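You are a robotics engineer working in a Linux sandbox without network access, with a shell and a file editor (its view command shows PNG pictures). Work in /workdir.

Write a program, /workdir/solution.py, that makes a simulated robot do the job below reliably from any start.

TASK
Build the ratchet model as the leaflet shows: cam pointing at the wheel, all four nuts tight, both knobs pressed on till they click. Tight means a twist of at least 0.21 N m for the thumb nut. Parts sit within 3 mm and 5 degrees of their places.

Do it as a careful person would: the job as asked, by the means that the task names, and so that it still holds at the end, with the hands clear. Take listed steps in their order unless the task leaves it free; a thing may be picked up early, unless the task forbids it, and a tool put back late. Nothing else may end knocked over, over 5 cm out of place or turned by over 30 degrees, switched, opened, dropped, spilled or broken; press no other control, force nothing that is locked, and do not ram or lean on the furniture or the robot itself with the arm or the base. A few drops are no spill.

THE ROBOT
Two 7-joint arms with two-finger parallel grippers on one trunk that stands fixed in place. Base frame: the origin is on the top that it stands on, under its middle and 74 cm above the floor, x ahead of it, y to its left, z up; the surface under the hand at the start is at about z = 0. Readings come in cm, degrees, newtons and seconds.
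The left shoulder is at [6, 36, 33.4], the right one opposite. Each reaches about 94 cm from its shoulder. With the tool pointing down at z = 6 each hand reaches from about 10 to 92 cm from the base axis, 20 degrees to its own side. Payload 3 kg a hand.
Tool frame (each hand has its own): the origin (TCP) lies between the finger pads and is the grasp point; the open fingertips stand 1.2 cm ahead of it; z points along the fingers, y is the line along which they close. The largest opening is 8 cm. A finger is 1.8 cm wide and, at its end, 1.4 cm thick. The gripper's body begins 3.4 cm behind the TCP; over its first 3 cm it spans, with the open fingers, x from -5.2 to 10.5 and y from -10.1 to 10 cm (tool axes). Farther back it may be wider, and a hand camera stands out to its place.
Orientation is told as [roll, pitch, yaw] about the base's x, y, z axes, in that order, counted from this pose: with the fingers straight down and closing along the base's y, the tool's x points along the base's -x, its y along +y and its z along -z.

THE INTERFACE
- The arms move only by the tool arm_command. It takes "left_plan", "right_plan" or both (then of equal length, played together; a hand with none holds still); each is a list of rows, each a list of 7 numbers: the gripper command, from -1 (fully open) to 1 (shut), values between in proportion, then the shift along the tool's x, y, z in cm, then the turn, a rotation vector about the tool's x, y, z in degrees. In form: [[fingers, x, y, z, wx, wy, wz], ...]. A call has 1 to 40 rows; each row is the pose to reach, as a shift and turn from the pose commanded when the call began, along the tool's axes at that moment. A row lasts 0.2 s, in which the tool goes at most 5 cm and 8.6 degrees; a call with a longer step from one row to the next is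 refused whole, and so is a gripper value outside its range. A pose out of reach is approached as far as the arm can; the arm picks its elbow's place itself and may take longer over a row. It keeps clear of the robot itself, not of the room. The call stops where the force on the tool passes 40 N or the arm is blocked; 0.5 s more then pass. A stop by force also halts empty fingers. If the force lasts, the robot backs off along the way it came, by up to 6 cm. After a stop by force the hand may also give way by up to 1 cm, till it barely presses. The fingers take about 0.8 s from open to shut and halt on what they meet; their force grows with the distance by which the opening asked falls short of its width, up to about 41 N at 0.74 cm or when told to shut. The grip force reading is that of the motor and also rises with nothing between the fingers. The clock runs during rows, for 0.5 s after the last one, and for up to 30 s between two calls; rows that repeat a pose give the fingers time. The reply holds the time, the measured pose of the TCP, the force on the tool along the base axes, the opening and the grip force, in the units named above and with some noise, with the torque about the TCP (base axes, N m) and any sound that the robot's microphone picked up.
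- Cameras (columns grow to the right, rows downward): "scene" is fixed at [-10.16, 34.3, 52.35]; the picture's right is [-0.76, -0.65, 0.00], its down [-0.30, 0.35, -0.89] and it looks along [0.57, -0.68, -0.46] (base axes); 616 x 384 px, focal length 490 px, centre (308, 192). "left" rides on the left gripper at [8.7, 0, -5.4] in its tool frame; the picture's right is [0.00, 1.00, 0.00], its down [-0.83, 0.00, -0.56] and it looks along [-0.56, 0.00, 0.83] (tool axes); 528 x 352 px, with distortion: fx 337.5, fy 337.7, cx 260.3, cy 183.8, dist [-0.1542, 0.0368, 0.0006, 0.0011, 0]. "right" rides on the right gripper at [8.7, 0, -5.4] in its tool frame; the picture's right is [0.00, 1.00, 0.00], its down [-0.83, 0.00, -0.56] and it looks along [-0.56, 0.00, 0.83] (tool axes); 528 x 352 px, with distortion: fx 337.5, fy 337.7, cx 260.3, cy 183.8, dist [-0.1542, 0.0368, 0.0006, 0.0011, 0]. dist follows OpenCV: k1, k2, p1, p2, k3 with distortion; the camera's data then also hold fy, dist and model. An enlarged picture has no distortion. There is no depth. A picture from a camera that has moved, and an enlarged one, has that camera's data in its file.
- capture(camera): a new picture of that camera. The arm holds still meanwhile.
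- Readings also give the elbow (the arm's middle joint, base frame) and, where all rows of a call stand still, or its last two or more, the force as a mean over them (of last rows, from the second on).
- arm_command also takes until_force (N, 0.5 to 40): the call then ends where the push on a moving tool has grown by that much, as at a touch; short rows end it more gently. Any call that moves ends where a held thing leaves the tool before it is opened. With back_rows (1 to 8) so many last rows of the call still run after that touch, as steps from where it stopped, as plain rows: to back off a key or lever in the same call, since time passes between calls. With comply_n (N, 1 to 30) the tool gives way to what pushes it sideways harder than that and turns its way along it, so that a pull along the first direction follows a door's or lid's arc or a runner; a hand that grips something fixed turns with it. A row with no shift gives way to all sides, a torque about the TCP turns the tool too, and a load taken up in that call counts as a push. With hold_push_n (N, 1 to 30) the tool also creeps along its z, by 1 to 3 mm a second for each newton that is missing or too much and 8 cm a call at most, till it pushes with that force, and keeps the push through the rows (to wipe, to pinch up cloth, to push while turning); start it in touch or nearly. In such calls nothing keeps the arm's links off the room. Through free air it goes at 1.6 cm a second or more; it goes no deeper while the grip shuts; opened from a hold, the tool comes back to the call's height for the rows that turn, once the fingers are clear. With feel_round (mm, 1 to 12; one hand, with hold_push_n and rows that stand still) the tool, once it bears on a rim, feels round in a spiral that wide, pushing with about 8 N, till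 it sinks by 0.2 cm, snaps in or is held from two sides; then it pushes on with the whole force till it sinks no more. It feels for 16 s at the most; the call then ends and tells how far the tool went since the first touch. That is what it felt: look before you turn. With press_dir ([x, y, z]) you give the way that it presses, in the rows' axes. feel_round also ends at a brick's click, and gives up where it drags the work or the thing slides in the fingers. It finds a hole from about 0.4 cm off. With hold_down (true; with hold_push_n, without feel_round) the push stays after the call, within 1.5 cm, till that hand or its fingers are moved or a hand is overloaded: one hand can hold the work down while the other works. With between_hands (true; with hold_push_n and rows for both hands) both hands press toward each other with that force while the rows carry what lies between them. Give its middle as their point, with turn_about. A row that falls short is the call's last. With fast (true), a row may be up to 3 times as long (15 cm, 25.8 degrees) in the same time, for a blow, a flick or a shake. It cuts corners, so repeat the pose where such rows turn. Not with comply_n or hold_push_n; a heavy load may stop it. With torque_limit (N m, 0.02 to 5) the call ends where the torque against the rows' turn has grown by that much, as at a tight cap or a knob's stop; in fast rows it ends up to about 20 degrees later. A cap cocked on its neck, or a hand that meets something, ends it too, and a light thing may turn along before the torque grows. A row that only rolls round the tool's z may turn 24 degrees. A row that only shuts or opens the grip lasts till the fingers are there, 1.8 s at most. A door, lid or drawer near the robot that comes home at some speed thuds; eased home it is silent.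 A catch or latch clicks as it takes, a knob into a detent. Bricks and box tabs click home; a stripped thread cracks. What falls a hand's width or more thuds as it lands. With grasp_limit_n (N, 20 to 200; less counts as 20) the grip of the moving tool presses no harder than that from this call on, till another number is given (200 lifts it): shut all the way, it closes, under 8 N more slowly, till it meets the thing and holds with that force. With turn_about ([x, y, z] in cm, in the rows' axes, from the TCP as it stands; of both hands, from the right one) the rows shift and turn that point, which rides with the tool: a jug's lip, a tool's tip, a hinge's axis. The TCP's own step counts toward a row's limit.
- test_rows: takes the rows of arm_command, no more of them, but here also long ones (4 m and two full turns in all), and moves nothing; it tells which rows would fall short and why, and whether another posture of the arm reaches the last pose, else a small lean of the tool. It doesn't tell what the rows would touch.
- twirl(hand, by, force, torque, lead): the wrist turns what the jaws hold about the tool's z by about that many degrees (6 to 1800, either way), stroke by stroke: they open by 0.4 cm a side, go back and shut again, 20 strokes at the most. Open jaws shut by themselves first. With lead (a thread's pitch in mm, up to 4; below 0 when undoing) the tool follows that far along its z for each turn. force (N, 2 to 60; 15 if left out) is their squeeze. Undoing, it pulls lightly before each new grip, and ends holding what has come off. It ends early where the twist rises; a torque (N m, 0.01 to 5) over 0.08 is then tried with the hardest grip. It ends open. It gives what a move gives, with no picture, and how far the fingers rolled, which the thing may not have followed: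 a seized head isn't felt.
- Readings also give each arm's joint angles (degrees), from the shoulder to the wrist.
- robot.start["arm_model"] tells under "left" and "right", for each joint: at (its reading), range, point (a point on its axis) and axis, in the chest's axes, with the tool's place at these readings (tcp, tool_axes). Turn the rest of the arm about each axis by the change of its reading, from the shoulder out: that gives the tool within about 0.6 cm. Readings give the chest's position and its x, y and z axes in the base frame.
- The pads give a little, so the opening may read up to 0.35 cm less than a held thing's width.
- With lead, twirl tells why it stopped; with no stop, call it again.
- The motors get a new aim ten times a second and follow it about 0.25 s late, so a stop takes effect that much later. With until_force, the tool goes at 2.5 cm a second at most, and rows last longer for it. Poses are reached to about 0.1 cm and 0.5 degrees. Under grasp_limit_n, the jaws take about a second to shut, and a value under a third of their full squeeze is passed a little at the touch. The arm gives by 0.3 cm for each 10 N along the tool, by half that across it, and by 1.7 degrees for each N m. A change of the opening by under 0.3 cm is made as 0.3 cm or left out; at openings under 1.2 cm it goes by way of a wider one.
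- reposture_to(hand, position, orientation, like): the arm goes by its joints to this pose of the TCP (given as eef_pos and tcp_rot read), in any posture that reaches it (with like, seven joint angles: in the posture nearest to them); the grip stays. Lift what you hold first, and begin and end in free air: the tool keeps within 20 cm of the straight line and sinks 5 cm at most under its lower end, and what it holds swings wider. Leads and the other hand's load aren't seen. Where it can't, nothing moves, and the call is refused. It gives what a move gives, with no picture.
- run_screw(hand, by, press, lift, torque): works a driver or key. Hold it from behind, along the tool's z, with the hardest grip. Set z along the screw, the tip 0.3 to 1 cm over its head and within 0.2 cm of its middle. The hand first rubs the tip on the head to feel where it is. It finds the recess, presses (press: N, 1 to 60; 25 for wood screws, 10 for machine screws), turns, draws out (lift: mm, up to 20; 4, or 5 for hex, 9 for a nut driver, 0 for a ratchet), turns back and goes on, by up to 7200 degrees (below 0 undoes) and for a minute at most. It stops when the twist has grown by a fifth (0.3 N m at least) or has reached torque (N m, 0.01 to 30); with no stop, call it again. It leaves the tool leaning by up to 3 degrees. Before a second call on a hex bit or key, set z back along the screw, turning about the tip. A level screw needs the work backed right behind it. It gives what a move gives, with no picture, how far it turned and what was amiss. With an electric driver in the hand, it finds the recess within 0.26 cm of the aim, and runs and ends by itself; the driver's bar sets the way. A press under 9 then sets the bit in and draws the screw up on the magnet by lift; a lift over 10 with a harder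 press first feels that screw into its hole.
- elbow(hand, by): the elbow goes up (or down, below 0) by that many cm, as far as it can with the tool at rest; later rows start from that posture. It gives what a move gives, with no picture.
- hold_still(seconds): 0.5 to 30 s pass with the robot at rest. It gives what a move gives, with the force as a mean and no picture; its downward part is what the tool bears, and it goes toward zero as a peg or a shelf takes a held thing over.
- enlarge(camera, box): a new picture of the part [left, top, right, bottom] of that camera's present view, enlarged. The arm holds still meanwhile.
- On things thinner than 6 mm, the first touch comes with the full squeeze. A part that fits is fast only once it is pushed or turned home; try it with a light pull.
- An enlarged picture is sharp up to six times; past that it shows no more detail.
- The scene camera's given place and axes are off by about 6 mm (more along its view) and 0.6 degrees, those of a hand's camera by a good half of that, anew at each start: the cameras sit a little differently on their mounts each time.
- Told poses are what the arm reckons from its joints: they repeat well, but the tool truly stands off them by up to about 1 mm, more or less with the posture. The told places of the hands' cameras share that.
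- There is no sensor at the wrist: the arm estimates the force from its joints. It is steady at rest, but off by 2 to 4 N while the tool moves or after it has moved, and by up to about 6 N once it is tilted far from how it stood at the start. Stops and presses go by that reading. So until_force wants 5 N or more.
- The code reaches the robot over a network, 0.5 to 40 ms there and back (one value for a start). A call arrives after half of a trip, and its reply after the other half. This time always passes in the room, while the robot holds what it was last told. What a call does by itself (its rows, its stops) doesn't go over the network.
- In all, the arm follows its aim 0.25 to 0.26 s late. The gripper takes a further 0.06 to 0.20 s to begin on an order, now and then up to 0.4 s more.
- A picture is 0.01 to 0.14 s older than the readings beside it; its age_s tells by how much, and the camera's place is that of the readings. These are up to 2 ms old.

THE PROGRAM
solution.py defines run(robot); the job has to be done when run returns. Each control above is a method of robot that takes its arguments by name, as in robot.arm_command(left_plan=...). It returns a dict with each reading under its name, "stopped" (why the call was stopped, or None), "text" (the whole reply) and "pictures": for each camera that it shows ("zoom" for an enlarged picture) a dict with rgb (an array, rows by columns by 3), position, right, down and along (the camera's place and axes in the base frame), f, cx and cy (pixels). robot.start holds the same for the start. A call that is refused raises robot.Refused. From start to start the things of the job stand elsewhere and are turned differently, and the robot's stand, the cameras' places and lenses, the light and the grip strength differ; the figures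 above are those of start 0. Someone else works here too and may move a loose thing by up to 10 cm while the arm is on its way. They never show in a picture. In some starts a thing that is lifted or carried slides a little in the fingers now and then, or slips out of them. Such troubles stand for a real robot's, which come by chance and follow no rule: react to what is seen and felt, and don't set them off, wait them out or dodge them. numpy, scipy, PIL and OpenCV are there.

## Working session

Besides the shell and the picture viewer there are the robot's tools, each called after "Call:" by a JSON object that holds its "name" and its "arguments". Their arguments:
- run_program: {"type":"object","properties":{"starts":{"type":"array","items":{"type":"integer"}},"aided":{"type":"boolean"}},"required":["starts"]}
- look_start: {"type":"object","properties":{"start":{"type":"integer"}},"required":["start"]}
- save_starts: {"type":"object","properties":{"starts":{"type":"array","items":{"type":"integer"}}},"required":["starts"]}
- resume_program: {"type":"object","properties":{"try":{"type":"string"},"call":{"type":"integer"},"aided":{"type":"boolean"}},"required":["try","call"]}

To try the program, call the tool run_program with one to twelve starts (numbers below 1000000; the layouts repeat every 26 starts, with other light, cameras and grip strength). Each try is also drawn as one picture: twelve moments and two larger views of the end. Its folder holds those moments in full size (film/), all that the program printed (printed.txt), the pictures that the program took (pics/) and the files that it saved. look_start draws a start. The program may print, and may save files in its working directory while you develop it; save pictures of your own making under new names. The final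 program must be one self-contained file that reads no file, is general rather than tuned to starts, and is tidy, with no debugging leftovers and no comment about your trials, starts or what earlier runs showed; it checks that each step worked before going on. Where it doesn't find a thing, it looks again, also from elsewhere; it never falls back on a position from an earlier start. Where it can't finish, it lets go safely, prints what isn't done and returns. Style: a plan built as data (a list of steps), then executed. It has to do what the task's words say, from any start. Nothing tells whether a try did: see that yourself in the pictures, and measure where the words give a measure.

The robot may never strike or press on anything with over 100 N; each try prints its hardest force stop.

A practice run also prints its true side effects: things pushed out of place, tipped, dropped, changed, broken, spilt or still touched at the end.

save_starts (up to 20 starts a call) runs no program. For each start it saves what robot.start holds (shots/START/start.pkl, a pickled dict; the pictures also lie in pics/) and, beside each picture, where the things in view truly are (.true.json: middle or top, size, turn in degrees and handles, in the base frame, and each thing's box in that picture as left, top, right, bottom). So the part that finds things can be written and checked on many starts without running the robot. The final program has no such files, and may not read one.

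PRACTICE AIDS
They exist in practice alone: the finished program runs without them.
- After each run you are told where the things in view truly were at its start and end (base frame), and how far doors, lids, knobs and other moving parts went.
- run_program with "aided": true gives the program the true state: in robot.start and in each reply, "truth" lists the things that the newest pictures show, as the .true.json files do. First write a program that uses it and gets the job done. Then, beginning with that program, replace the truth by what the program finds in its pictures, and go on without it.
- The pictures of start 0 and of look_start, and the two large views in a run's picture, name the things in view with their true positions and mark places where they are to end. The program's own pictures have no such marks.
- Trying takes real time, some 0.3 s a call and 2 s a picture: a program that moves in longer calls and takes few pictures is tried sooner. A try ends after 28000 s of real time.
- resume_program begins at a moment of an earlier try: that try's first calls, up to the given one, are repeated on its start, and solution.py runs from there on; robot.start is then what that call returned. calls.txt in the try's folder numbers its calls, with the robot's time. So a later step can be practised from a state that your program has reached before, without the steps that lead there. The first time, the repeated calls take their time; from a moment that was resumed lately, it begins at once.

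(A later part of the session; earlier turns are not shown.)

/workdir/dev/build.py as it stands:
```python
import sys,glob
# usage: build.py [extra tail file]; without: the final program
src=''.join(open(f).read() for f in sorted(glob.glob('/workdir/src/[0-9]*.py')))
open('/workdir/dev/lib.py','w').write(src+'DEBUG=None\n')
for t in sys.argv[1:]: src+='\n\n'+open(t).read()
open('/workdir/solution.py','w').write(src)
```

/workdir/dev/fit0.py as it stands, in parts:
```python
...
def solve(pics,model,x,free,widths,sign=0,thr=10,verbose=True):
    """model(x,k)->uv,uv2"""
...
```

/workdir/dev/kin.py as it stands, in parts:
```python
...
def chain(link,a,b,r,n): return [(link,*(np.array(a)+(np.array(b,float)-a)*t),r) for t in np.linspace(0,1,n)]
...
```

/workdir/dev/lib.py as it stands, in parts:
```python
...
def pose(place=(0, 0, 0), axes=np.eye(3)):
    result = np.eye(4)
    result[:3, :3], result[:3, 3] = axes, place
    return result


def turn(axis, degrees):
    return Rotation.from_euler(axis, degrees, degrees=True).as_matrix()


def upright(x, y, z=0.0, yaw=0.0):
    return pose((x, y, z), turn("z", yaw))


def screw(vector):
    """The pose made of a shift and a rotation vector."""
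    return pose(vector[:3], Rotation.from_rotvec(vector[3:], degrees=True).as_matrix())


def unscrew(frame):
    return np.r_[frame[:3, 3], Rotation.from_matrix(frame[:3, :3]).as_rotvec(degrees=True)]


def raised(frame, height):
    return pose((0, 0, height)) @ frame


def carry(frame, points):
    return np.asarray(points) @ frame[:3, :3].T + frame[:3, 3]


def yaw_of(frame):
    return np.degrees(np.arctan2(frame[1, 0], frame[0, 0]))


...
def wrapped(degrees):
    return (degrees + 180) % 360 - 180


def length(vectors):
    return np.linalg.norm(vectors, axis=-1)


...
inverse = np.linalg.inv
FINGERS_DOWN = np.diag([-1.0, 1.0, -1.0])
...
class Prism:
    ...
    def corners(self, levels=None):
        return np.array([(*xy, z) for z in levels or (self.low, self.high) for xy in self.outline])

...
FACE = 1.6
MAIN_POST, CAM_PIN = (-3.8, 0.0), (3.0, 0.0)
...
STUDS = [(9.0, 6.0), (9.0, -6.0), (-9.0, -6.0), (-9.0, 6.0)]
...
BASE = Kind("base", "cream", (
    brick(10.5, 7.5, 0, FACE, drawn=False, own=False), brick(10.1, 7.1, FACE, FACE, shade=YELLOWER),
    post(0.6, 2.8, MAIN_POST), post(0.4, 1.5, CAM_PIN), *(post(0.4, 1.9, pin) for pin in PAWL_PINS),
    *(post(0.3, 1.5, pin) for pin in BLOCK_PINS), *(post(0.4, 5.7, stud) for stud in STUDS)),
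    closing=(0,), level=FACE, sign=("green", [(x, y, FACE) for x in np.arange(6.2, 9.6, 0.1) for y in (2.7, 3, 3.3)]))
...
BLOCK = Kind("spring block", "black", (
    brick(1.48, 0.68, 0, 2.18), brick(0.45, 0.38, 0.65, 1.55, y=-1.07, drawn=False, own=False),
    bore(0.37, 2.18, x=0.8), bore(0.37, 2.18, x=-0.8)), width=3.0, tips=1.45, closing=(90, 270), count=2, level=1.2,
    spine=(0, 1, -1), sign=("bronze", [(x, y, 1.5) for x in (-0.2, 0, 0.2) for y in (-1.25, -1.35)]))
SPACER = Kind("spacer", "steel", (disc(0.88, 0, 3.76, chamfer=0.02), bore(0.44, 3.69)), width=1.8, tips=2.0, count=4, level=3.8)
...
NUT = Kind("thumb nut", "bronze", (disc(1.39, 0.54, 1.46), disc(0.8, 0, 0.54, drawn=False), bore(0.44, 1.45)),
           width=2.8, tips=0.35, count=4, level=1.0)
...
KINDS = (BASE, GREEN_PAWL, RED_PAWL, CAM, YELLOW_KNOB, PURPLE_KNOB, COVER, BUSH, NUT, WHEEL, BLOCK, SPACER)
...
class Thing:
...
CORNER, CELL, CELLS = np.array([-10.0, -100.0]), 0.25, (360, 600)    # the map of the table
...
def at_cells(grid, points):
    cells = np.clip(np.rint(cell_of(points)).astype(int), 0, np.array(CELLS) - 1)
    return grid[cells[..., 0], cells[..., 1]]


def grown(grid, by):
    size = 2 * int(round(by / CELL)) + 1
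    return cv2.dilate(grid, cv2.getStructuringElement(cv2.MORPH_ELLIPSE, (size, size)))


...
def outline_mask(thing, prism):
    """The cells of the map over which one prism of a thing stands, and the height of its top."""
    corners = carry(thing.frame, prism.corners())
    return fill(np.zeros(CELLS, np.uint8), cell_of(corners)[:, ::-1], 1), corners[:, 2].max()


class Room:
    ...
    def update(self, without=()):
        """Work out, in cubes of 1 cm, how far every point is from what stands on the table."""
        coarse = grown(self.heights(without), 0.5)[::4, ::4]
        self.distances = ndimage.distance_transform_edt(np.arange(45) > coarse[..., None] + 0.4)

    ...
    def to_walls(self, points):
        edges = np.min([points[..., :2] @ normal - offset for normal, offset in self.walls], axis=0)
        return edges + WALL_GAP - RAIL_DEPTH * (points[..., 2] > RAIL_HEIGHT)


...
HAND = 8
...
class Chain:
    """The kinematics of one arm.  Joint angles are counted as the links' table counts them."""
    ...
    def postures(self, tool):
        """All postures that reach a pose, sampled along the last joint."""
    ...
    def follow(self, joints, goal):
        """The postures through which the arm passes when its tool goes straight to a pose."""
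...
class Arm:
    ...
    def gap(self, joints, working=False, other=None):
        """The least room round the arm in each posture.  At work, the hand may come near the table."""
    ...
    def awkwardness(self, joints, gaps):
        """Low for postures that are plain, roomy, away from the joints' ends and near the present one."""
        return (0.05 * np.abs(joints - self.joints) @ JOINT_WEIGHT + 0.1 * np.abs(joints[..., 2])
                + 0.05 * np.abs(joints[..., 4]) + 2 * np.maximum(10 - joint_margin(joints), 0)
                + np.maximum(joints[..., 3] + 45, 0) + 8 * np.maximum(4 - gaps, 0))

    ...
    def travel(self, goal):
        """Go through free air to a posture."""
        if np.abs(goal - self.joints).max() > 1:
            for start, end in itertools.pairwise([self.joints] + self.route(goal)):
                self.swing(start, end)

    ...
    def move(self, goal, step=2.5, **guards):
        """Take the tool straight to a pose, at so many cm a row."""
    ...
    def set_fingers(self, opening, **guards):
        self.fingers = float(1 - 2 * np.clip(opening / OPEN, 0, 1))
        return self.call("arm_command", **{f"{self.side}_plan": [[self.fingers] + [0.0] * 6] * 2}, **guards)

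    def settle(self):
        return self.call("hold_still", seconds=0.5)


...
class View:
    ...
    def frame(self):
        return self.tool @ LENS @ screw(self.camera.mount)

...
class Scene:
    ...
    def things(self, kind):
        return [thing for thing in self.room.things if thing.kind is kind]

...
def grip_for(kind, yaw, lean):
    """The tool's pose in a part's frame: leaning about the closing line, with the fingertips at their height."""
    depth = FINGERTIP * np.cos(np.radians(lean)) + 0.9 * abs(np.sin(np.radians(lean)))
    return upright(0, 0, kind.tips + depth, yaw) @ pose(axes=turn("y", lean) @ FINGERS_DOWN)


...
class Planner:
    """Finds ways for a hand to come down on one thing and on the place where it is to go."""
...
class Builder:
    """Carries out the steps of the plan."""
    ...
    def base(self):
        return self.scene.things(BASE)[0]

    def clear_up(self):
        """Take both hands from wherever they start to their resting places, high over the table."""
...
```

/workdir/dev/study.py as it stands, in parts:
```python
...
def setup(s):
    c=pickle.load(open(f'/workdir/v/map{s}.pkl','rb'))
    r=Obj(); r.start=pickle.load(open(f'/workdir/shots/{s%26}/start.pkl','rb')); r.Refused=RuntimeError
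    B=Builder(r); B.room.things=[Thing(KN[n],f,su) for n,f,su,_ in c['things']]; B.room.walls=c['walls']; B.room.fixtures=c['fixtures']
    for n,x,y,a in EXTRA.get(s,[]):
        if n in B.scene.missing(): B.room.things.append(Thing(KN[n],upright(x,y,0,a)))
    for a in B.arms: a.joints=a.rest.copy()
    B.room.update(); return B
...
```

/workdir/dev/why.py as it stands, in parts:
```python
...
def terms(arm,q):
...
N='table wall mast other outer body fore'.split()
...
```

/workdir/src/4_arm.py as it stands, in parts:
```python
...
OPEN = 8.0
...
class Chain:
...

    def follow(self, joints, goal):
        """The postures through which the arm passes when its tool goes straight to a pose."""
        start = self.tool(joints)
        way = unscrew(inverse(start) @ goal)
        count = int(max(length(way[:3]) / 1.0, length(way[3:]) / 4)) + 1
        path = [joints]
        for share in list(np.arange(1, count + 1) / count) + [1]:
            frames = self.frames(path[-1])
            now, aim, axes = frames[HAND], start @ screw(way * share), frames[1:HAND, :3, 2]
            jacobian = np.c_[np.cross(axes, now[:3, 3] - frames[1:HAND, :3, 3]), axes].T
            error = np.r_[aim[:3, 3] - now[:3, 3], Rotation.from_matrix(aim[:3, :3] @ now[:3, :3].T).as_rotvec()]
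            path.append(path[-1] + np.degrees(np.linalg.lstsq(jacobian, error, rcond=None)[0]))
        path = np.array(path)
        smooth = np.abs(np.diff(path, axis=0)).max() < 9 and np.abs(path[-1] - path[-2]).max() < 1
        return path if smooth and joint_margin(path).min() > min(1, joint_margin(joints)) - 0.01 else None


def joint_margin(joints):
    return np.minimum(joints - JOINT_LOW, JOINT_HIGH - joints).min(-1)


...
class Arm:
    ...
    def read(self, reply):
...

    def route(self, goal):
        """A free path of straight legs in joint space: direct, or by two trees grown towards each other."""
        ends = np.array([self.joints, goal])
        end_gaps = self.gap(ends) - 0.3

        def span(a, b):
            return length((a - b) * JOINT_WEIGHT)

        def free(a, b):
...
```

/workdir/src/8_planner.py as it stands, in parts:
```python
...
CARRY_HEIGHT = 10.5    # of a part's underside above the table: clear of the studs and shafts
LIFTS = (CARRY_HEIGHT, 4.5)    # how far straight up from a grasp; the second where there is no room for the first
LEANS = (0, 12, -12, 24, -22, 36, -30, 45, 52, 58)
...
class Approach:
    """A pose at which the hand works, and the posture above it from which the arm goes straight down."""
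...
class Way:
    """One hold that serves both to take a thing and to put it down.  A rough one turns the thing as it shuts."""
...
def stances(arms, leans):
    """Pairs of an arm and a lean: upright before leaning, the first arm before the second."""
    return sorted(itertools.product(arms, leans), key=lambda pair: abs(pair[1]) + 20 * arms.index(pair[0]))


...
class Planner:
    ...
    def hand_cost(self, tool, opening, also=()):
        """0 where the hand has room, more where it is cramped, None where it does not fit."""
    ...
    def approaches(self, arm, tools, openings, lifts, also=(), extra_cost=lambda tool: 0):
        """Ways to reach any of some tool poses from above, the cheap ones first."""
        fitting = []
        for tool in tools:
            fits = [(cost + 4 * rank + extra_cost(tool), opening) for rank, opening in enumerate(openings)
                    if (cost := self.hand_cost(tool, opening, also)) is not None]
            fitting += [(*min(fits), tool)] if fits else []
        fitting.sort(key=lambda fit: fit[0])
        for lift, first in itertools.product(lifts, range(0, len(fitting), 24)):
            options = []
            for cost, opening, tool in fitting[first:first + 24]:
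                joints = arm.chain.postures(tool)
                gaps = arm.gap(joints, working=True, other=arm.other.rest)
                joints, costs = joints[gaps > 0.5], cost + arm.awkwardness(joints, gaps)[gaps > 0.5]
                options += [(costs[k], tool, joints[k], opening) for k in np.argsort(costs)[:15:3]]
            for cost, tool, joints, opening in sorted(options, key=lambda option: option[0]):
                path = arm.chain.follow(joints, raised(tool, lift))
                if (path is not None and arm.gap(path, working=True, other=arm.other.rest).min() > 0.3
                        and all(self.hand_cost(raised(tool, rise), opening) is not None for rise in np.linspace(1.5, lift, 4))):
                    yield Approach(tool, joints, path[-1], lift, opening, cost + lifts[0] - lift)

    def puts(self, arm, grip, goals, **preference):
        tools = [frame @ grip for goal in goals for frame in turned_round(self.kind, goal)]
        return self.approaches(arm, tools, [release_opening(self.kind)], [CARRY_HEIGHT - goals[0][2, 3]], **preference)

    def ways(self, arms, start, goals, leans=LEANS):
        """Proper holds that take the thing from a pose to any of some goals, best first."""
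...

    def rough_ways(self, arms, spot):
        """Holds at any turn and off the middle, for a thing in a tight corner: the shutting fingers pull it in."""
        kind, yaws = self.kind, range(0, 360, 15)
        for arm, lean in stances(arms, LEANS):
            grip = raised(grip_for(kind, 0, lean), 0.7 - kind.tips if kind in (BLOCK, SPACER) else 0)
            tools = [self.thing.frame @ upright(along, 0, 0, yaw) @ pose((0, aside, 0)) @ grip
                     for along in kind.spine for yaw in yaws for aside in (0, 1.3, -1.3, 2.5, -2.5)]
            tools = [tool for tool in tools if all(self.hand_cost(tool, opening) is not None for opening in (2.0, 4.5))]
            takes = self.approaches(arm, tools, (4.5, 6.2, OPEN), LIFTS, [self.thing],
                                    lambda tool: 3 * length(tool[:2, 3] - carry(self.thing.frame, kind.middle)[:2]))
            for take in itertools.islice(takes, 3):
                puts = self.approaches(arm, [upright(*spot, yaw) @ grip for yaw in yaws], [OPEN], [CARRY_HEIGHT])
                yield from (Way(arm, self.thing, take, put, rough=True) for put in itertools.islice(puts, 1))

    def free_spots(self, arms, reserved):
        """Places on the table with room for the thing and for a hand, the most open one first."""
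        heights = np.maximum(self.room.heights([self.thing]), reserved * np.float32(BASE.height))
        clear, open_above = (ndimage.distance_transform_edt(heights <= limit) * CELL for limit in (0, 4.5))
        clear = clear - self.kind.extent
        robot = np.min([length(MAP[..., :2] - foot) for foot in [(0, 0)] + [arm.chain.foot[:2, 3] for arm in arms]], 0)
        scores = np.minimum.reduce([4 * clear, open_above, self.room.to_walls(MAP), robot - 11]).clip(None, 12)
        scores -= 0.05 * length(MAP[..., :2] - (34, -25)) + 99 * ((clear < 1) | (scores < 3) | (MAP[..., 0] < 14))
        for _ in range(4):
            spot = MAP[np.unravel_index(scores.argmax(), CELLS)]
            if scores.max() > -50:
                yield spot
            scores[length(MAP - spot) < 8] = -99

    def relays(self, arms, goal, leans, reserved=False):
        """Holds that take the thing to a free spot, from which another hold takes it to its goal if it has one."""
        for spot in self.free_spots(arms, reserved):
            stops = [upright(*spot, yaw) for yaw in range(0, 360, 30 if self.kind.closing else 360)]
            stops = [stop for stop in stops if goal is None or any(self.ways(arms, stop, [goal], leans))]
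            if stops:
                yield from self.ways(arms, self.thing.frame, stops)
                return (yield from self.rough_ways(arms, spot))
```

View /workdir/start0/pics/000_scene.png

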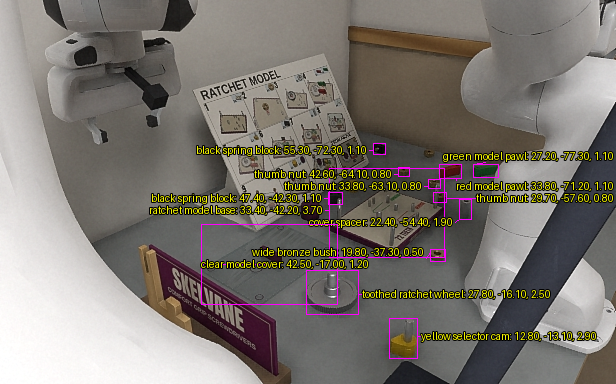

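```bash
cd /workdir/dev; cat > t3.py <<'E'
from why import *
B=setup(18); B.room.things=[B.base]; nut=Thing(NUT,upright(50,0)); B.room.things.append(nut); B.base.frame=upright(45,10); pl=Planner(B.room,nut); arm=B.arms[0]
def fol(self,joints,goal):
        start = self.tool(joints)
        way = unscrew(inverse(start) @ goal)
        count = int(max(length(way[:3]) / 1.0, length(way[3:]) / 4)) + 1
        path = [joints]
        for share in list(np.arange(1, count + 1) / count) + [1]:
            frames = self.frames(path[-1])
            now, aim, axes = frames[HAND], start @ screw(way * share), frames[1:HAND, :3, 2]
            jacobian = np.c_[np.cross(axes, now[:3, 3] - frames[1:HAND, :3, 3]), axes].T
            error = np.r_[aim[:3, 3] - now[:3, 3], Rotation.from_matrix(aim[:3, :3] @ now[:3, :3].T).as_rotvec()]
            path.append(path[-1] + np.degrees(np.linalg.lstsq(jacobian, error, rcond=None)[0]))
        return np.array(path)
for r,z in ((18,1),(20,1),(20,6.6),(24,6.6)):
    tool=upright(6,-36,0,0)@upright(r,0,z,180)@grip_for(NUT,0,0); q=arm.chain.postures(tool); T=terms(arm,q); i=T.min(0).argmax()
    print(r,z); print(fol(arm.chain,q[i],raised(tool,4)).round(0))
    ok=[k for k in range(len(q)) if T[:,k].min()>.5 and arm.chain.follow(q[k],raised(tool,10.5-z)) is not None]; print(len(q),(T.min(0)>.5).sum(),len(ok)); print(q[ok][::max(1,len(ok)//4)].round(0))
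E
python3 t3.py
```

```text
18 1
[[ -28.   15.    7. -167. -135.  177.  -21.]
 [ -25.   12.    4. -168. -133.  179.  -24.]
 [ -21.   10.   -1. -170. -128.  181.  -29.]
 [ -14.    7.  -10. -172. -121.  182.  -39.]
 [  -3.    3.  -26. -177. -104.  182.  -59.]
 [   1.   -6.  -35. -188.  -70.  177.  -99.]
 [  -2.   -5.  -28. -184.  -82.  178.  -84.]]
68 64 0
[]
20 1
[[ -11.   16.   -5. -162. -141.  182.   -9.]
 [  -5.   14.  -10. -163. -139.  184.  -11.]
 [   4.   12.  -20. -164. -138.  187.  -12.]
 [  18.   11.  -33. -164. -139.  189.  -10.]
 [  31.   10.  -44. -163. -145.  192.   -2.]
 [  30.   10.  -43. -163. -144.  192.   -3.]]
78 69 0
[]
20 6.6
[[ -34.    7.   41. -161.  162.  195.   69.]
 [ -39.    5.   44. -161.  167.  196.   62.]
 [ -44.    3.   47. -161.  172.  197.   55.]
 [ -47.    1.   48. -160.  178.  199.   47.]
 [ -49.   -2.   47. -161.  184.  200.   40.]
 [ -49.   -4.   46. -161.  188.  202.   34.]
 [ -49.   -4.   46. -161.  188.  202.   35.]]
92 74 8
[[ -66.   14.   83. -167.  129.  198.  111.]
 [ -69.   16.   86. -168.  124.  199.  117.]
 [ 114.  -14.  -97. -167.  129.  198.  111.]
 [ 111.  -16.  -94. -168.  124.  199.  117.]]
24 6.6
[[  37.   12.  -46. -155. -151.  198.    9.]
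 [  42.   11.  -50. -155. -155.  200.   14.]
 [  47.    9.  -53. -154. -159.  201.   20.]
 [  51.    7.  -57. -154. -164.  203.   26.]
 [  56.    5.  -59. -154. -170.  204.   32.]
 [  56.    5.  -60. -154. -170.  204.   33.]]
84 82 36
[[  60.   21.  -75. -161. -122.  204.  -24.]
 [ -44.   14.   55. -156.  143.  199.   90.]
 [-120.  -21.  105. -161. -122.  204.  -24.]
 [ 136.  -14. -125. -156.  143.  199.   90.]]
```

```bash
cd /workdir; cat > dev/tail_p.py <<'E'
def run(robot):
    global B
    B=Builder(robot); B.clear_up(); R,L=B.arms
    c=pickle.load(open('/workdir/v/map22.pkl','rb')); B.room.things=[Thing({k.name:k for k in KINDS}[n],f,su) for n,f,su,_ in c['things']]; B.room.walls=c['walls']; B.room.fixtures=c['fixtures']; B.room.update()
    R.set_fingers(3); rec=[]
    def fol(self,joints,goal):
        start = self.tool(joints); way = unscrew(inverse(start) @ goal); count=10; path = [joints]
        for share in list(np.arange(1, count + 1) / count) + [1]:
            frames = self.frames(path[-1])
            now, aim, axes = frames[HAND], start @ screw(way * share), frames[1:HAND, :3, 2]
            jacobian = np.c_[np.cross(axes, now[:3, 3] - frames[1:HAND, :3, 3]), axes].T
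            error = np.r_[aim[:3, 3] - now[:3, 3], Rotation.from_matrix(aim[:3, :3] @ now[:3, :3].T).as_rotvec()]
            path.append(path[-1] + np.degrees(np.linalg.lstsq(jacobian, error, rcond=None)[0]))
        return path[-1]
    for r,z0,z1 in ((18,12,8),(20,12,6),(22,13,6),(24,13,6),(30,13,6),(45,13,6)):
        tools=[upright(6,-36,0,a)@upright(r,0,z0,y)@pose(axes=FINGERS_DOWN) for a in (0,30,60) for y in range(0,360,30)]
        q=np.vstack([R.chain.postures(t) for t in tools]); g=R.gap(q); q,g=q[g>1],g[g>1]
        k=R.awkwardness(q,g).argmin(); R.travel(q[k]); R.settle(); print('r',r,R.joints.round(0))
        for dz in (z1-z0,z0-z1):
            goal=raised(R.tool,dz); way=unscrew(inverse(R.tool)@goal); pred=fol(R.chain,R.joints,goal)
            t=robot.test_rows(right_plan=[[R.fingers,*(way*k/3).tolist()] for k in (1,2,3)])['text']
            try: R.move(goal,until_force=12)
            except Trouble as e: print(e)
            print('  ',t[:90],'\n   pred',pred.round(0),'\n   real',R.joints.round(0),(R.tool-goal)[:3,3].round(2))
E
python3 dev/build.py dev/tail_log.py dev/tail_p.py
```

```text
(no output)
```

Call:
{"name": "run_program", "arguments": {"starts": [22]}}

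```text
start 22: the program crashed; ended at 11 s after 5 calls; force stops 0; side effects: none; picture: runs/048_start22/film.png
truly, at the start (base frame, cm): ratchet model base middle [34.9, -12.0, 3.7], turned -93.0 degrees; wide bronze bush middle [12.2, -5.7, 0.5], turned -155.0 degrees; toothed ratchet wheel middle [13.2, 18.7, 2.5], turned -144.0 degrees; green model pawl middle [44.8, -44.7, 1.1], turned -78.0 degrees; red model pawl middle [23.8, -27.7, 1.1], turned 21.0 degrees; yellow selector cam middle [26.2, 16.4, 2.9], turned 168.0 degrees; black spring block middle [15.4, -16.0, 1.1], turned -122.0 degrees; black spring block middle [22.0, -13.5, 1.1], turned -25.0 degrees; cover spacer middle [49.7, -46.8, 1.9], turned 180.0 degrees; cover spacer middle [57.1, -41.3, 1.9], turned 3.0 degrees; cover spacer middle [38.3, -28.2, 1.9], turned -49.0 degrees; cover spacer middle [44.2, -37.4, 1.9], turned 9.0 degrees; clear model cover middle [43.8, 14.2, 1.2], turned -90.0 degrees; thumb nut middle [31.8, -32.4, 0.8], turned -101.0 degrees; thumb nut middle [44.9, -32.8, 0.8], turned -89.0 degrees; thumb nut middle [37.2, -41.0, 0.8], turned -57.0 degrees
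truly, at the end (base frame, cm): ratchet model base middle [34.9, -12.0, 3.7], turned -93.0 degrees; wide bronze bush middle [12.2, -5.7, 0.5], turned -155.0 degrees; toothed ratchet wheel middle [13.2, 18.7, 2.5], turned -144.0 degrees; green model pawl middle [44.8, -44.7, 1.1], turned -78.0 degrees; red model pawl middle [23.8, -27.7, 1.1], turned 21.0 degrees; yellow selector cam middle [26.2, 16.4, 2.9], turned 168.0 degrees; black spring block middle [15.4, -16.0, 1.1], turned -122.0 degrees; black spring block middle [22.0, -13.5, 1.1], turned -25.0 degrees; cover spacer middle [49.7, -46.8, 1.9], turned 180.0 degrees; cover spacer middle [57.1, -41.3, 1.9], turned 3.0 degrees; cover spacer middle [38.3, -28.2, 1.9], turned -49.0 degrees; cover spacer middle [44.2, -37.4, 1.9], turned 9.0 degrees; clear model cover middle [43.8, 14.2, 1.2], turned -90.0 degrees; thumb nut middle [31.8, -32.4, 0.8], turned -101.0 degrees; thumb nut middle [44.9, -32.8, 0.8], turned -89.0 degrees; thumb nut middle [37.2, -41.0, 0.8], turned -57.0 degrees
Traceback (most recent call last):
  File "solution.py", line 1573, in run
    k=R.awkwardness(q,g).argmin(); R.travel(q[k]); R.settle(); print('r',r,R.joints.round(0))
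ValueError: attempt to get argmin of an empty sequence
```

```bash
cd /workdir; sed -i 's/q,g=q\[g>1\],g\[g>1\]/q,g=q[g>0.5],g[g>0.5]\n        if not len(q): continue/; s/for a in (0,30,60)/for a in (-30,0,30,60)/' dev/tail_p.py; python3 dev/build.py dev/tail_log.py dev/tail_p.py
```

```text
(no output)
```

Call:
{"name": "run_program", "arguments": {"starts": [22]}}

```text
start 22: the program ran to its end; ended at 76 s after 45 calls; force stops 0; side effects: none; picture: runs/049_start22/film.png
truly, at the start (base frame, cm): ratchet model base middle [34.9, -12.0, 3.7], turned -93.0 degrees; wide bronze bush middle [12.2, -5.7, 0.5], turned -155.0 degrees; toothed ratchet wheel middle [13.2, 18.7, 2.5], turned -144.0 degrees; green model pawl middle [44.8, -44.7, 1.1], turned -78.0 degrees; red model pawl middle [23.8, -27.7, 1.1], turned 21.0 degrees; yellow selector cam middle [26.2, 16.4, 2.9], turned 168.0 degrees; black spring block middle [15.4, -16.0, 1.1], turned -122.0 degrees; black spring block middle [22.0, -13.5, 1.1], turned -25.0 degrees; cover spacer middle [49.7, -46.8, 1.9], turned 180.0 degrees; cover spacer middle [57.1, -41.3, 1.9], turned 3.0 degrees; cover spacer middle [38.3, -28.2, 1.9], turned -49.0 degrees; cover spacer middle [44.2, -37.4, 1.9], turned 9.0 degrees; clear model cover middle [43.8, 14.2, 1.2], turned -90.0 degrees; thumb nut middle [31.8, -32.4, 0.8], turned -101.0 degrees; thumb nut middle [44.9, -32.8, 0.8], turned -89.0 degrees; thumb nut middle [37.2, -41.0, 0.8], turned -57.0 degrees
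truly, at the end (base frame, cm): ratchet model base middle [34.9, -12.0, 3.7], turned -93.0 degrees; wide bronze bush middle [12.2, -5.7, 0.5], turned -155.0 degrees; toothed ratchet wheel middle [13.2, 18.7, 2.5], turned -144.0 degrees; green model pawl middle [44.8, -44.7, 1.1], turned -78.0 degrees; red model pawl middle [23.8, -27.7, 1.1], turned 21.0 degrees; yellow selector cam middle [26.2, 16.4, 2.9], turned 168.0 degrees; black spring block middle [15.4, -16.0, 1.1], turned -122.0 degrees; black spring block middle [22.0, -13.5, 1.1], turned -25.0 degrees; cover spacer middle [49.7, -46.8, 1.9], turned 180.0 degrees; cover spacer middle [57.1, -41.3, 1.9], turned 3.0 degrees; cover spacer middle [38.3, -28.2, 1.9], turned -49.0 degrees; cover spacer middle [44.2, -37.4, 1.9], turned 9.0 degrees; clear model cover middle [43.8, 14.2, 1.2], turned -90.0 degrees; thumb nut middle [31.8, -32.4, 0.8], turned -101.0 degrees; thumb nut middle [44.9, -32.8, 0.8], turned -89.0 degrees; thumb nut middle [37.2, -41.0, 0.8], turned -57.0 degrees
r 18 [   1.  -10.   51. -166. -159.  202.   46.]
the right hand fell short
   right hand would fall short: row 1, 2, 3 (row 1: the arm would meet the robot's body; shor 
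   pred [   4.    6.   67. -166. -207.  193.  112.] 
   real [  -4.   -7.   56. -165. -163.  199.   51.] [-0.02 -0.01  3.  ]
   every row is in reach 
   pred [   7.  -18.   43. -166. -155.  210.   41.] 
   real [   6.  -18.   43. -166. -155.  210.   40.] [ 0.06 -0.02  0.  ]
r 20 [ -18.  -11.   68. -163. -153.  203.   40.]
   every row is in reach 
   pred [ -87.  -11.  129. -167. -128.  190.    7.] 
   real [ -75.  -11.  119. -166. -132.  193.   13.] [-0.03  0.02  0.79]
   every row is in reach 
   pred [ -12.  -12.   63. -163. -154.  205.   41.] 
   real [ -12.  -12.   62. -163. -155.  205.   42.] [ 0.   -0.07  0.03]
r 22 [ -23.  -11.   75. -159. -155.  206.   43.]
   every row is in reach 
   pred [ -85.  -14.  130. -163. -129.  193.   10.] 
   real [ -84.  -14.  128. -163. -127.  194.    8.] [-0.04  0.02 -0.01]
   every row is in reach 
   pred [ -23.  -11.   75. -159. -156.  206.   45.] 
   real [ -25.  -12.   76. -159. -153.  207.   41.] [ 0.02 -0.01  0.01]
r 24 [ -37.  -12.   88. -156. -153.  208.   42.]
   every row is in reach 
   pred [ -84.  -17.  130. -159. -127.  196.   10.] 
   real [ -82.  -17.  128. -160. -126.  196.    8.] [0.02 0.03 0.01]
   every row is in reach 
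   pred [ -37.  -12.   88. -156. -152.  208.   41.] 
   real [ -37.  -14.   87. -156. -150.  208.   38.] [-0.03 -0.02  0.01]
r 30 [ -32.  -51.   81. -168.   72.  126.   28.]
   every row is in reach 
   pred [ -49.  -46.  104. -164.   88.  136.   19.] 
   real [ -49.  -46.  104. -164.   88.  136.   19.] [0.06 0.02 0.01]
   every row is in reach 
   pred [ -32.  -50.   81. -168.   71.  128.   28.] 
   real [ -31.  -49.   80. -168.   71.  128.   29.] [-0.09  0.03  0.01]
r 45 [  -0.    6.    0. -147.   -0.  153.   15.]
   every row is in reach 
   pred [  -0.   17.    0. -146.   -0.  163.   15.] 
   real [  -0.   17.    0. -146.   -0.  163.   15.] [0.02 0.01 0.09]
   every row is in reach 
   pred [  -0.    5.    0. -147.   -0.  153.   15.] 
   real [  -0.    6.    0. -147.   -0.  153.   15.] [-0.01 -0.01 -0.05]
```

```bash
cd /workdir; python3 - <<'E'
import re
s=open('src/4_arm.py').read()
a=s.index('    def follow(self, joints, goal):'); b=s.index('def joint_margin')
s=s[:a]+'''    def follow(self, joints, shift):
        """From each of some postures: those on the way when the tool is shifted straight, and whether it gets there."""
        start, count, path = self.tool(joints), int(length(shift)) + 1, [joints]
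        for share in np.minimum(np.arange(1, count + 2) / count, 1):
            frames = self.frames(path[-1])
            now, axes = frames[:, HAND], frames[:, 1:HAND, :3, 2]
            rates = np.concatenate([np.cross(axes, now[:, None, :3, 3] - frames[:, 1:HAND, :3, 3]), axes], -1)
            twist = Rotation.from_matrix(start[:, :3, :3] @ np.swapaxes(now[:, :3, :3], 1, 2)).as_rotvec()
            error = np.c_[start[:, :3, 3] + share * np.asarray(shift) - now[:, :3, 3], twist]
            change = rates @ np.linalg.solve(np.swapaxes(rates, 1, 2) @ rates + 1e-6 * np.eye(6), error[..., None])
            path.append(path[-1] + np.degrees(change[..., 0]))
        path = np.array(path)
        steps = np.abs(np.diff(path, axis=0)).max(-1)
        return path, (steps.max(0) < 8) & (steps[-1] < 1) & (joint_margin(path).min(0) > 1.5)


'''+s[b:]
open('src/4_arm.py','w').write(s)
s=open('src/8_planner.py').read()
a=s.index('        for lift, first in itertools.product(lifts'); b=s.index('    def puts(')
s=s[:a]+'''        for lift, first in itertools.product(lifts, range(0, len(fitting), 24)):
            batch = fitting[first:first + 24]
            postures = [arm.chain.postures(tool) for _, _, tool in batch]
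            joints, which = np.vstack(postures), np.repeat(range(len(batch)), list(map(len, postures)))
            hovers, costs = arm.rises(joints, lift)
            costs = costs + np.array([cost for cost, _, _ in batch])[which] + lifts[0] - lift
            for k in sorted((np.where(which == index, costs, np.inf).argmin() for index in set(which[costs < np.inf])),
                            key=lambda k: costs[k]):
                _, opening, tool = batch[which[k]]
                if all(self.hand_cost(raised(tool, rise), opening) is not None for rise in np.linspace(1.5, lift, 4)):
                    yield Approach(tool, joints[k], hovers[k], lift, opening, costs[k])

'''+s[b:]
open('src/8_planner.py','w').write(s)
s=open('src/4_arm.py').read()
s=s.replace('''    def route(self, goal):''','''    def rises(self, joints, lift):
        """From each of some postures at work: the posture so much higher, and how awkward that is (inf: no way)."""
        hovers, costs = joints.copy(), np.full(len(joints), np.inf)
        roomy = np.flatnonzero(self.gap(joints, working=True, other=self.other.rest) > 0.5)
        if len(roomy):
            path, possible = self.chain.follow(joints[roomy], (0, 0, lift))
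            path, roomy = path[::-3, possible], roomy[possible]
        if len(roomy):
            gaps = self.gap(np.vstack([path, joints[None, roomy]]), working=True, other=self.other.rest).min(0)
            hovers[roomy], swing = path[0], np.abs(path[0] - joints[roomy]).max(1)
            costs[roomy] = np.where(gaps > 0.3, self.awkwardness(joints[roomy], gaps) + swing / lift, np.inf)
        return hovers, costs

    def route(self, goal):''')
open('src/4_arm.py','w').write(s)
s=open('src/8_planner.py').read()
a=s.index('    def rough_ways('); b=s.index('    def free_spots(')
s=s[:a]+'''    def rough_ways(self, arms, spots):
        """Holds at any turn and off the middle, for a thing in a tight corner: the shutting fingers pull it in."""
        kind, yaws = self.kind, range(0, 360, 15)
        for arm, lean in stances(arms, LEANS):
            grip = raised(grip_for(kind, 0, lean), 0.7 - kind.tips if kind in (BLOCK, SPACER) else 0)
            tools = [self.thing.frame @ upright(along, 0, 0, yaw) @ pose((0, aside, 0)) @ grip
                     for along in kind.spine for yaw in yaws for aside in (0, 1.3, -1.3, 2.5, -2.5)]
            tools = [tool for tool in tools if all(self.hand_cost(tool, opening) is not None for opening in (2.0, 4.5))]
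            takes = self.approaches(arm, tools, (4.5, 6.2, OPEN), LIFTS, [self.thing],
                                    lambda tool: 3 * length(tool[:2, 3] - carry(self.thing.frame, kind.middle)[:2]))
            for take in itertools.islice(takes, 3):
                puts = (put for spot in spots for put in self.approaches(
                    arm, [upright(*spot, yaw) @ grip for yaw in yaws], [OPEN], [CARRY_HEIGHT]))
                yield from (Way(arm, self.thing, take, put, rough=True) for put in itertools.islice(puts, 1))

'''+s[b:]
s=s.replace('for _ in range(4):\n            spot','for _ in range(6):\n            spot')
a=s.index('        for spot in self.free_spots(arms, reserved):')
s=s[:a]+'''        spots = []
        for spot in self.free_spots(arms, reserved):
            stops = [upright(*spot, yaw) for yaw in range(0, 360, 30 if self.kind.closing else 360)]
            stops = [stop for stop in stops if goal is None or any(self.ways(arms, stop, [goal], leans))]
            if stops:
                spots.append(spot)
                yield from self.ways(arms, self.thing.frame, stops)
        yield from self.rough_ways(arms, spots) if spots else ()
'''
open('src/8_planner.py','w').write(s)
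E
python3 dev/build.py; cd dev; export OMP_NUM_THREADS=1 OPENBLAS_NUM_THREADS=1; time python3 study.py 0 4 18 24 7 22
```

```text
0 (21s) bus:r-12_ gre:r0_ cam:r0_ spr>r0~ thu>r-12_
4 (9s) bus:r0_ whe:r0_ gre:r0_ pur:r-22_
18 (27s) bus:r-22_ whe:r0_ gre:r0_ red:r12_ cam:r0_ spr:l-30_ spr>r-12 spa:r0_ thu>r0 !13thu put
24 (20s) gre:r0_ red>r0~_ spr:r36_ spa:r-22_ !14thu put
7 (9s) gre:r0_ cam:r-22 spr:r0_ spa:r0_ thu:r0_
22 (9s) gre:r36_ red:r0_ spr:r0_
real	0m49.890s
user	1m26.968s
sys	0m6.753s
```

```bash
cd /workdir/dev; cat > t3.py <<'E'
from why import *
B=setup(18); B.room.things=[B.base]; B.base.frame=upright(45,10); B.room.fixtures[:]=0; B.room.update(); arm=B.arms[0]
for z,lift in ((1.5,10.5),(1.5,4.5),(7.4,4.6),(7.4,2.6),(3.5,8.9)):
  print('z',z,'lift',lift)
  for lean in (0,12,-12,24,-22,36,-30):
    o=[]
    for r in (14,16,17,18,19,20,22,24,26,28,31):
      q=np.vstack([arm.chain.postures(upright(6,-36,0,0)@upright(r,0,z,y)@pose(axes=turn('y',lean)@FINGERS_DOWN)) for y in range(0,360,30)])
      h,c=arm.rises(q,lift); o.append('%d:%s'%(r,'%3.0f'%c.min() if len(c) and c.min()<np.inf else '  -'))
    print('  %3d'%lean,' '.join(o))
E
export OMP_NUM_THREADS=1 OPENBLAS_NUM_THREADS=1; time python3 t3.py
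```

```text
z 1.5 lift 10.5
    0 14:  - 16:  - 17:  - 18:  - 19:  - 20:  - 22:  - 24:  - 26: 26 28: 26 31: 19
   12 14:  - 16:  - 17: 55 18: 47 19: 39 20: 36 22: 25 24: 25 26: 26 28: 16 31: 11
  -12 14:  - 16: 52 17: 36 18: 27 19: 26 20: 33 22: 23 24: 23 26: 24 28: 18 31: 13
   24 14:  - 16:  - 17:  - 18:  - 19:  - 20: 40 22: 20 24: 13 26: 10 28: 10 31: 10
  -22 14:  - 16:  - 17:  - 18:  - 19:  - 20: 55 22: 39 24: 18 26: 13 28: 12 31: 12
   36 14:  - 16: 50 17: 35 18: 17 19: 14 20: 10 22: 10 24: 10 26:  9 28:  9 31:  9
  -30 14:  - 16:  - 17:  - 18:  - 19: 49 20: 21 22: 14 24: 12 26: 12 28: 12 31: 12
z 1.5 lift 4.5
    0 14:  - 16:  - 17:  - 18: 42 19: 29 20: 27 22: 26 24: 25 26: 25 28: 25 31: 19
   12 14:  - 16:  - 17: 53 18: 45 19: 38 20: 30 22: 25 24: 25 26: 23 28: 16 31: 11
  -12 14: 46 16: 33 17: 26 18: 24 19: 24 20: 24 22: 23 24: 23 26: 23 28: 18 31: 13
   24 14:  - 16: 53 17: 47 18: 41 19: 36 20: 29 22: 20 24: 14 26: 10 28: 10 31: 10
  -22 14: 39 16: 25 17: 25 18: 27 19: 29 20: 28 22: 24 24: 19 26: 13 28: 13 31: 12
   36 14: 67 16: 45 17: 29 18: 17 19: 14 20: 10 22: 10 24: 10 26: 10 28:  9 31:  9
  -30 14:  - 16: 54 17: 49 18: 44 19: 25 20: 21 22: 14 24: 12 26: 12 28: 12 31: 12
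z 7.4 lift 4.6
    0 14:  - 16:  - 17:  - 18:  - 19:  - 20:  - 22: 47 24: 35 26: 32 28: 30 31: 25
   12 14:  - 16:  - 17: 53 18: 46 19: 38 20: 30 22: 26 24: 26 26: 25 28: 20 31: 10
  -12 14:  - 16: 62 17: 46 18: 36 19: 36 20: 29 22: 24 24: 24 26: 24 28: 23 31: 12
   24 14:  - 16:  - 17:  - 18:  - 19: 69 20: 43 22: 25 24: 18 26: 10 28:  9 31:  9
  -22 14:  - 16:  - 17:  - 18:  - 19:  - 20: 47 22: 32 24: 23 26: 16 28: 11 31: 11
   36 14:  - 16: 54 17: 41 18: 22 19: 18 20: 15 22:  9 24:  9 26:  9 28:  8 31:  8
  -30 14:  - 16:  - 17:  - 18: 49 19: 41 20: 26 22: 18 24: 11 26: 11 28: 11 31: 11
z 7.4 lift 2.6
    0 14:  - 16:  - 17:  - 18:  - 19:  - 20: 75 22: 35 24: 32 26: 30 28: 29 31: 25
   12 14:  - 16:  - 17: 53 18: 46 19: 38 20: 30 22: 26 24: 26 26: 25 28: 20 31: 10
  -12 14: 56 16: 33 17: 30 18: 29 19: 31 20: 29 22: 24 24: 24 26: 24 28: 23 31: 12
   24 14:  - 16: 59 17: 53 18: 57 19: 57 20: 42 22: 25 24: 18 26: 11 28:  9 31:  9
  -22 14:  - 16: 55 17: 49 18: 44 19: 38 20: 44 22: 32 24: 23 26: 16 28: 12 31: 11
   36 14: 72 16: 49 17: 38 18: 22 19: 18 20: 15 22:  9 24:  9 26:  9 28:  8 31:  8
  -30 14:  - 16:  - 17:  - 18: 49 19: 42 20: 26 22: 19 24: 11 26: 11 28: 11 31: 11
z 3.5 lift 8.9
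    0 14:  - 16:  - 17:  - 18:  - 19:  - 20:  - 22:  - 24:  - 26: 28 28: 27 31: 22
   12 14:  - 16:  - 17: 58 18: 47 19: 39 20: 31 22: 25 24: 26 26: 25 28: 18 31: 10
  -12 14:  - 16: 62 17: 44 18: 44 19: 37 20: 29 22: 23 24: 24 26: 24 28: 20 31: 13
   24 14:  - 16:  - 17:  - 18:  - 19: 71 20: 43 22: 22 24: 15 26: 10 28: 10 31:  9
  -22 14:  - 16:  - 17:  - 18:  - 19:  - 20: 49 22: 34 24: 20 26: 13 28: 12 31: 12
   36 14:  - 16: 52 17: 38 18: 19 19: 16 20: 12 22: 10 24:  9 26:  9 28:  9 31:  9
  -30 14:  - 16:  - 17:  - 18: 56 19: 44 20: 23 22: 16 24: 12 26: 12 28: 12 31: 11
real	0m43.286s
user	0m40.784s
sys	0m2.476s
```

```bash
cd /workdir/dev; cat > t3.py <<'E'
from why import *
def one(s):
    B=setup(s); st=carry(B.base.frame,[(*p,0) for p in STUDS]); r=length(st[:,:2]-(6,-36)); o=[]
    for p,rr in zip(st,r):
        if rr>26: continue
        e='%.1f'%rr
        for arm in B.arms:
            q=np.vstack([arm.chain.postures(upright(p[0],p[1],7.4,y)@pose(axes=FINGERS_DOWN)) for y in range(0,360,60)])
            if not len(q): e+=' ik'; continue
            h,c=arm.rises(q,4.6); T=terms(arm,q); i=T.min(0).argmax()
            e+=' %.0f'%c.min() if c.min()<np.inf else ' %s%.1f'%(N[T[:,i].argmin()],T[:,i].min())
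        o.append(e)
    return '%d base %s mast %.0f wall %.0f | '%(s,B.base.frame[:2,3].round(0),length(st[:,:2]).min(),B.room.to_walls(st).min())+' | '.join(o)
from multiprocessing import Pool
for l in Pool(2).imap(one,range(26)): print(l)
print(Chain('right').frames(np.array([0, -45, 0, -95, 0, 60, 45.0]))[:,:3,3])
E
export OMP_NUM_THREADS=1 OPENBLAS_NUM_THREADS=1; time python3 t3.py
```

```text
0 base [ 33. -42.] mast 43 wall 33 | 21.4 53 23
1 base [ 27. -39.] mast 37 wall 37 | 12.9 outer-5.9 other-4.3 | 14.5 outer-2.7 other-1.9
2 base [ 23. -36.] mast 32 wall 29 | 15.2 outer-0.8 other-2.6 | 25.0 32 14 | 23.5 35 ik | 12.6 outer-6.0 ik
3 base [ 20. -15.] mast 17 wall 39 | 21.4 52 14 | 14.7 outer-2.4 other-5.6
4 base [ 33. -52.] mast 50 wall 33 | 21.7 51 ik
5 base [ 20. -16.] mast 15 wall 31 | 14.3 outer-3.1 other-6.3 | 25.5 37 17
6 base [ 31. -32.] mast 34 wall 33 | 19.6 outer5.8 36 | 22.7 39 13
7 base [ 30. -10.] mast 25 wall 35 | 24.9 32 13
8 base [ 33. -10.] mast 26 wall 35 | 
9 base [ 27. -21.] mast 23 wall 36 | 15.4 outer-0.4 other-2.7 | 25.6 32 15
10 base [ 22. -16.] mast 19 wall 28 | 22.6 41 13 | 15.1 outer-1.1 other-4.5
11 base [ 32. -17.] mast 28 wall 33 | 22.8 38 13
12 base [ 30. -31.] mast 33 wall 33 | 16.8 outer1.9 other-0.8 | 24.1 33 13
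13 base [ 31. -40.] mast 43 wall 33 | 23.0 36 ik | 14.6 outer-2.5 other-3.1
14 base [ 33. -12.] mast 27 wall 33 | 25.4 31 14
15 base [ 25. -10.] mast 16 wall 37 | 21.8 46 37
16 base [33. -6.] mast 27 wall 36 | 
17 base [ 33. -42.] mast 42 wall 33 | 25.5 31 ik | 20.7 63 27
18 base [ 30. -37.] mast 37 wall 33 | 19.9 body6.3 ik | 20.2 outer6.7 20
19 base [19. -4.] mast 10 wall 44 | 
20 base [ 25. -45.] mast 41 wall 30 | 12.8 outer-6.0 other-5.3 | 24.7 34 15 | 22.7 38 ik
21 base [ 31. -43.] mast 42 wall 32 | 25.0 32 ik | 18.9 outer5.0 43
22 base [ 35. -12.] mast 30 wall 33 | 
23 base [ 33. -12.] mast 27 wall 33 | 25.5 31 14
24 base [ 25. -13.] mast 18 wall 40 | 19.8 body6.0 other-0.4
25 base [ 33. -40.] mast 41 wall 34 | 24.6 32 ik | 21.0 58 21
[[  6.   -36.     0.1 ]
 [  6.   -36.    33.4 ]
 [  6.   -36.    33.4 ]
 [-16.34 -36.    55.74]
 [-10.51 -36.    61.58]
 [ 13.6  -36.    92.58]
 [ 13.6  -36.    92.58]
 [ 22.27 -36.    94.11]
 [ 25.86 -36.    73.72]]
real	0m3.745s
user	0m6.249s
sys	0m0.365s
```

```bash
cd /workdir; cat >> src/8_planner.py <<'E'


# ---------------------------------------------------------------- drawing the base out to where the hands can work on it

GRIP_ON_POSTS = [(*MAIN_POST, FACE + 1.6)] + [(*stud, FACE + 4.6) for stud in STUDS]
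POST_OPENING = 3.0
GYRATION = 66.0    # cm squared: how the base's friction is spread, and so how readily it turns when it is drawn


@dataclass
class Haul:
    """A straight pull on one of the base's posts."""
    arm: Arm
    post: np.ndarray
    take: Approach
    shift: np.ndarray
    swept: np.ndarray     # the cells of the map that it needs free
    blockers: list


def crowding(room, arms, frames, spare=0.0):
    """For each pose of the base: by how many cm its studs are too near the robot's body or the fixed things."""
    studs = np.array([carry(frame, [(*stud, 0) for stud in STUDS]) for frame in frames])
    shoulders = np.min([length(studs[..., :2] - arm.chain.foot[:2, 3]) for arm in arms], 0)
    tall = at_cells(ndimage.distance_transform_edt(room.fixtures < 9) * CELL, studs)
    robot = np.maximum(22.5 + spare - shoulders, 15.5 + spare - length(studs))
    return (robot.clip(0) + (7 + spare - np.minimum(tall, room.to_walls(studs) - 6)).clip(0)).sum(1)


def drawn_along(frame, post, way, distance):
    """The poses that the base takes, cm by cm, when one of its posts is drawn along a direction."""
    frames = [frame]
    for _ in range(distance):
        place = carry(frames[-1], post) * (1, 1, 0)
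        lever = place[:2] - frames[-1][:2, 3]
        spin = np.degrees((lever[0] * way[1] - lever[1] * way[0]) / (GYRATION + lever @ lever))
        frames.append(upright(*place + way, spin) @ pose(-place) @ frames[-1])
    return frames


def hauls(room, arms, base):
    """Pulls that leave the base less crowded, best first."""
    planner, slab, options = Planner(room, base), BASE.prisms[0], []
    rim = np.vstack([np.linspace(a, b, 8) for a, b in zip(slab.corners([0]), np.roll(slab.corners([0]), 1, 0))])
    outlines = [np.vstack([carry(thing.frame, prism.corners([0])) for prism in thing.kind.prisms]) for thing in planner.others]
    points, firsts = np.vstack(outlines), np.cumsum([0] + list(map(len, outlines)))[:-1]
    for post, heading in itertools.product(np.array(GRIP_ON_POSTS), range(0, 360, 15)):
        way = turn("z", heading)[:, 0]
        frames = drawn_along(base.frame, post, way, 14)
        gaps = np.array([length((np.abs(carry(inverse(frame), points)[:, :2]) - slab.outline[0]).clip(0)) for frame in frames])
        gaps = np.minimum.reduceat(gaps, firsts, axis=1)
        blocking = np.logical_or.accumulate(gaps < np.minimum(gaps[0] - 0.3, 2.5 + 0.1 * np.arange(15)[:, None]))
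        stuck = np.logical_or.accumulate([at_cells(planner.wide, carry(frame, rim)).any() for frame in frames])
        pushed = max(0, (base.frame[:3, :3] @ post) @ -way)
        options += [(4 * blocking[n].sum() + (0.3 + 0.05 * pushed) * n, post, heading, frames[:n + 1], blocking[n])
                    for n in range(2, 15) if not stuck[n]]
    before, *after = crowding(room, arms, [base.frame] + [option[3][-1] for option in options], spare=1.5)
    costs = 6 * np.array(after) + [option[0] for option in options]
    for index in (index for index in np.argsort(costs)[:150] if after[index] < 0.7 * before):
        _, post, heading, frames, blocking = options[index]
        shift, blockers = (len(frames) - 1) * turn("z", heading)[:, 0], list(itertools.compress(planner.others, blocking))
        planner.others = [thing for thing in room.things if thing is not base and thing not in blockers]
        tools = [upright(*carry(base.frame, post), heading + side) @ pose(axes=FINGERS_DOWN) for side in (90, 270)]
        tools = [tool for tool in tools if all(
            planner.hand_cost(pose(share * shift) @ tool, POST_OPENING, [Thing(BASE, frame)]) is not None
            for share, frame in zip(np.linspace(0, 1, len(frames)), frames))]
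        for arm in arms:
            for take in planner.approaches(arm, tools, [POST_OPENING], [CARRY_HEIGHT + 1 - post[2]], [base]):
                path, possible = arm.chain.follow(take.joints[None], shift)
                if (possible and arm.gap(path, working=True, other=arm.other.rest).min() > 0.5
                        and arm.rises(path[-1], take.lift)[1] < np.inf):
                    swept = np.max([outline_mask(Thing(BASE, frame), slab)[0] for frame in frames], 0)
                    yield Haul(arm, post, take, shift, grown(swept, 4), blockers)
        planner.others = [thing for thing in room.things if thing is not base]
E
cat > dev/haul.py <<'E'
from study import *
def one(s):
    B=setup(s); o=[]; t0=time.time()
    for k in range(4):
        c=crowding(B.room,B.arms,[B.base.frame])[0]
        if c==0: break
        h=next(hauls(B.room,B.arms,B.base),None)
        if not h: o.append('NONE %.1f'%c); break
        n=round(length(h.shift)); f=drawn_along(B.base.frame,h.post,h.shift/n,n)[-1]
        o.append('c%.1f %s post%s %s turn %.0f %s'%(c,h.arm.side[0],h.post[:2],h.shift[:2].round(0),wrapped(yaw_of(f)-yaw_of(B.base.frame)),[t.kind.name[:7] for t in h.blockers]))
        for t in h.blockers: B.room.things.remove(t)
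        B.base.frame=f
    return '%d (%.0fs) '%(s,time.time()-t0)+' | '.join(o)
from multiprocessing import Pool
for l in Pool(2).imap(one,[int(a) for a in sys.argv[1:]] or range(26)): print(l)
E
python3 dev/build.py; cd dev; export OMP_NUM_THREADS=1 OPENBLAS_NUM_THREADS=1; time python3 haul.py
```

```text
0 (0s) c1.1 r post[-9.  6.] [2. 1.] turn -4 []
1 (0s) c17.6 r post[9. 6.] [10. 10.] turn 14 ['yellow ', 'purple ', 'cover', 'wheel']
2 (1s) c17.2 l post[ 9. -6.] [10. 10.] turn -2 ['purple ', 'bush', 'thumb n', 'cover'] | c3.6 r post[ 9. -6.] [5. 5.] turn -1 []
3 (0s) c8.9 l post[-3.8  0. ] [ 0. 10.] turn -6 ['bush', 'wheel']
4 (0s) c0.8 r post[-9.  6.] [ 3. -1.] turn -9 []
5 (0s) c8.8 l post[ 9. -6.] [8. 8.] turn -40 ['spacer', 'wheel']
6 (0s) c2.9 r post[-9.  6.] [-3. 10.] turn 21 ['cover']
7 (0s) 
8 (0s) 
9 (0s) c7.1 l post[ 9. -6.] [ 6. 10.] turn -33 ['cover']
10 (0s) c7.4 l post[-9. -6.] [10. 10.] turn 46 ['spacer', 'bush']
11 (0s) 
12 (0s) c5.7 r post[-9.  6.] [10.  5.] turn -9 ['yellow ', 'purple ', 'cover']
13 (0s) c7.9 r post[9. 6.] [10.  5.] turn -12 ['purple ', 'cover', 'spacer']
14 (0s) 
15 (0s) c0.7 r post[-9.  6.] [2. 3.] turn -13 ['bush']
16 (0s) 
17 (0s) c1.8 r post[-9.  6.] [3. 1.] turn -6 ['purple ']
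18 (0s) c4.9 r post[-9.  6.] [ 6. 10.] turn 3 ['yellow ', 'purple ', 'cover']
19 (0s) c6.5 r post[-3.8  0. ] [7. 0.] turn -1 ['purple ', 'cover']
20 (0s) c9.7 r post[-9. -6.] [  7. -12.] turn -4 ['thumb n', 'thumb n', 'thumb n', 'spring ']
21 (0s) c3.6 r post[-3.8  0. ] [4. 0.] turn -11 ['purple ', 'thumb n']
22 (0s) 
23 (0s) 
24 (0s) c2.7 r post[-3.8  0. ] [1. 4.] turn -11 ['wheel']
25 (0s) c1.5 r post[-9.  6.] [3. 1.] turn -4 ['purple ']
real	0m4.715s
user	0m8.582s
sys	0m0.344s
```

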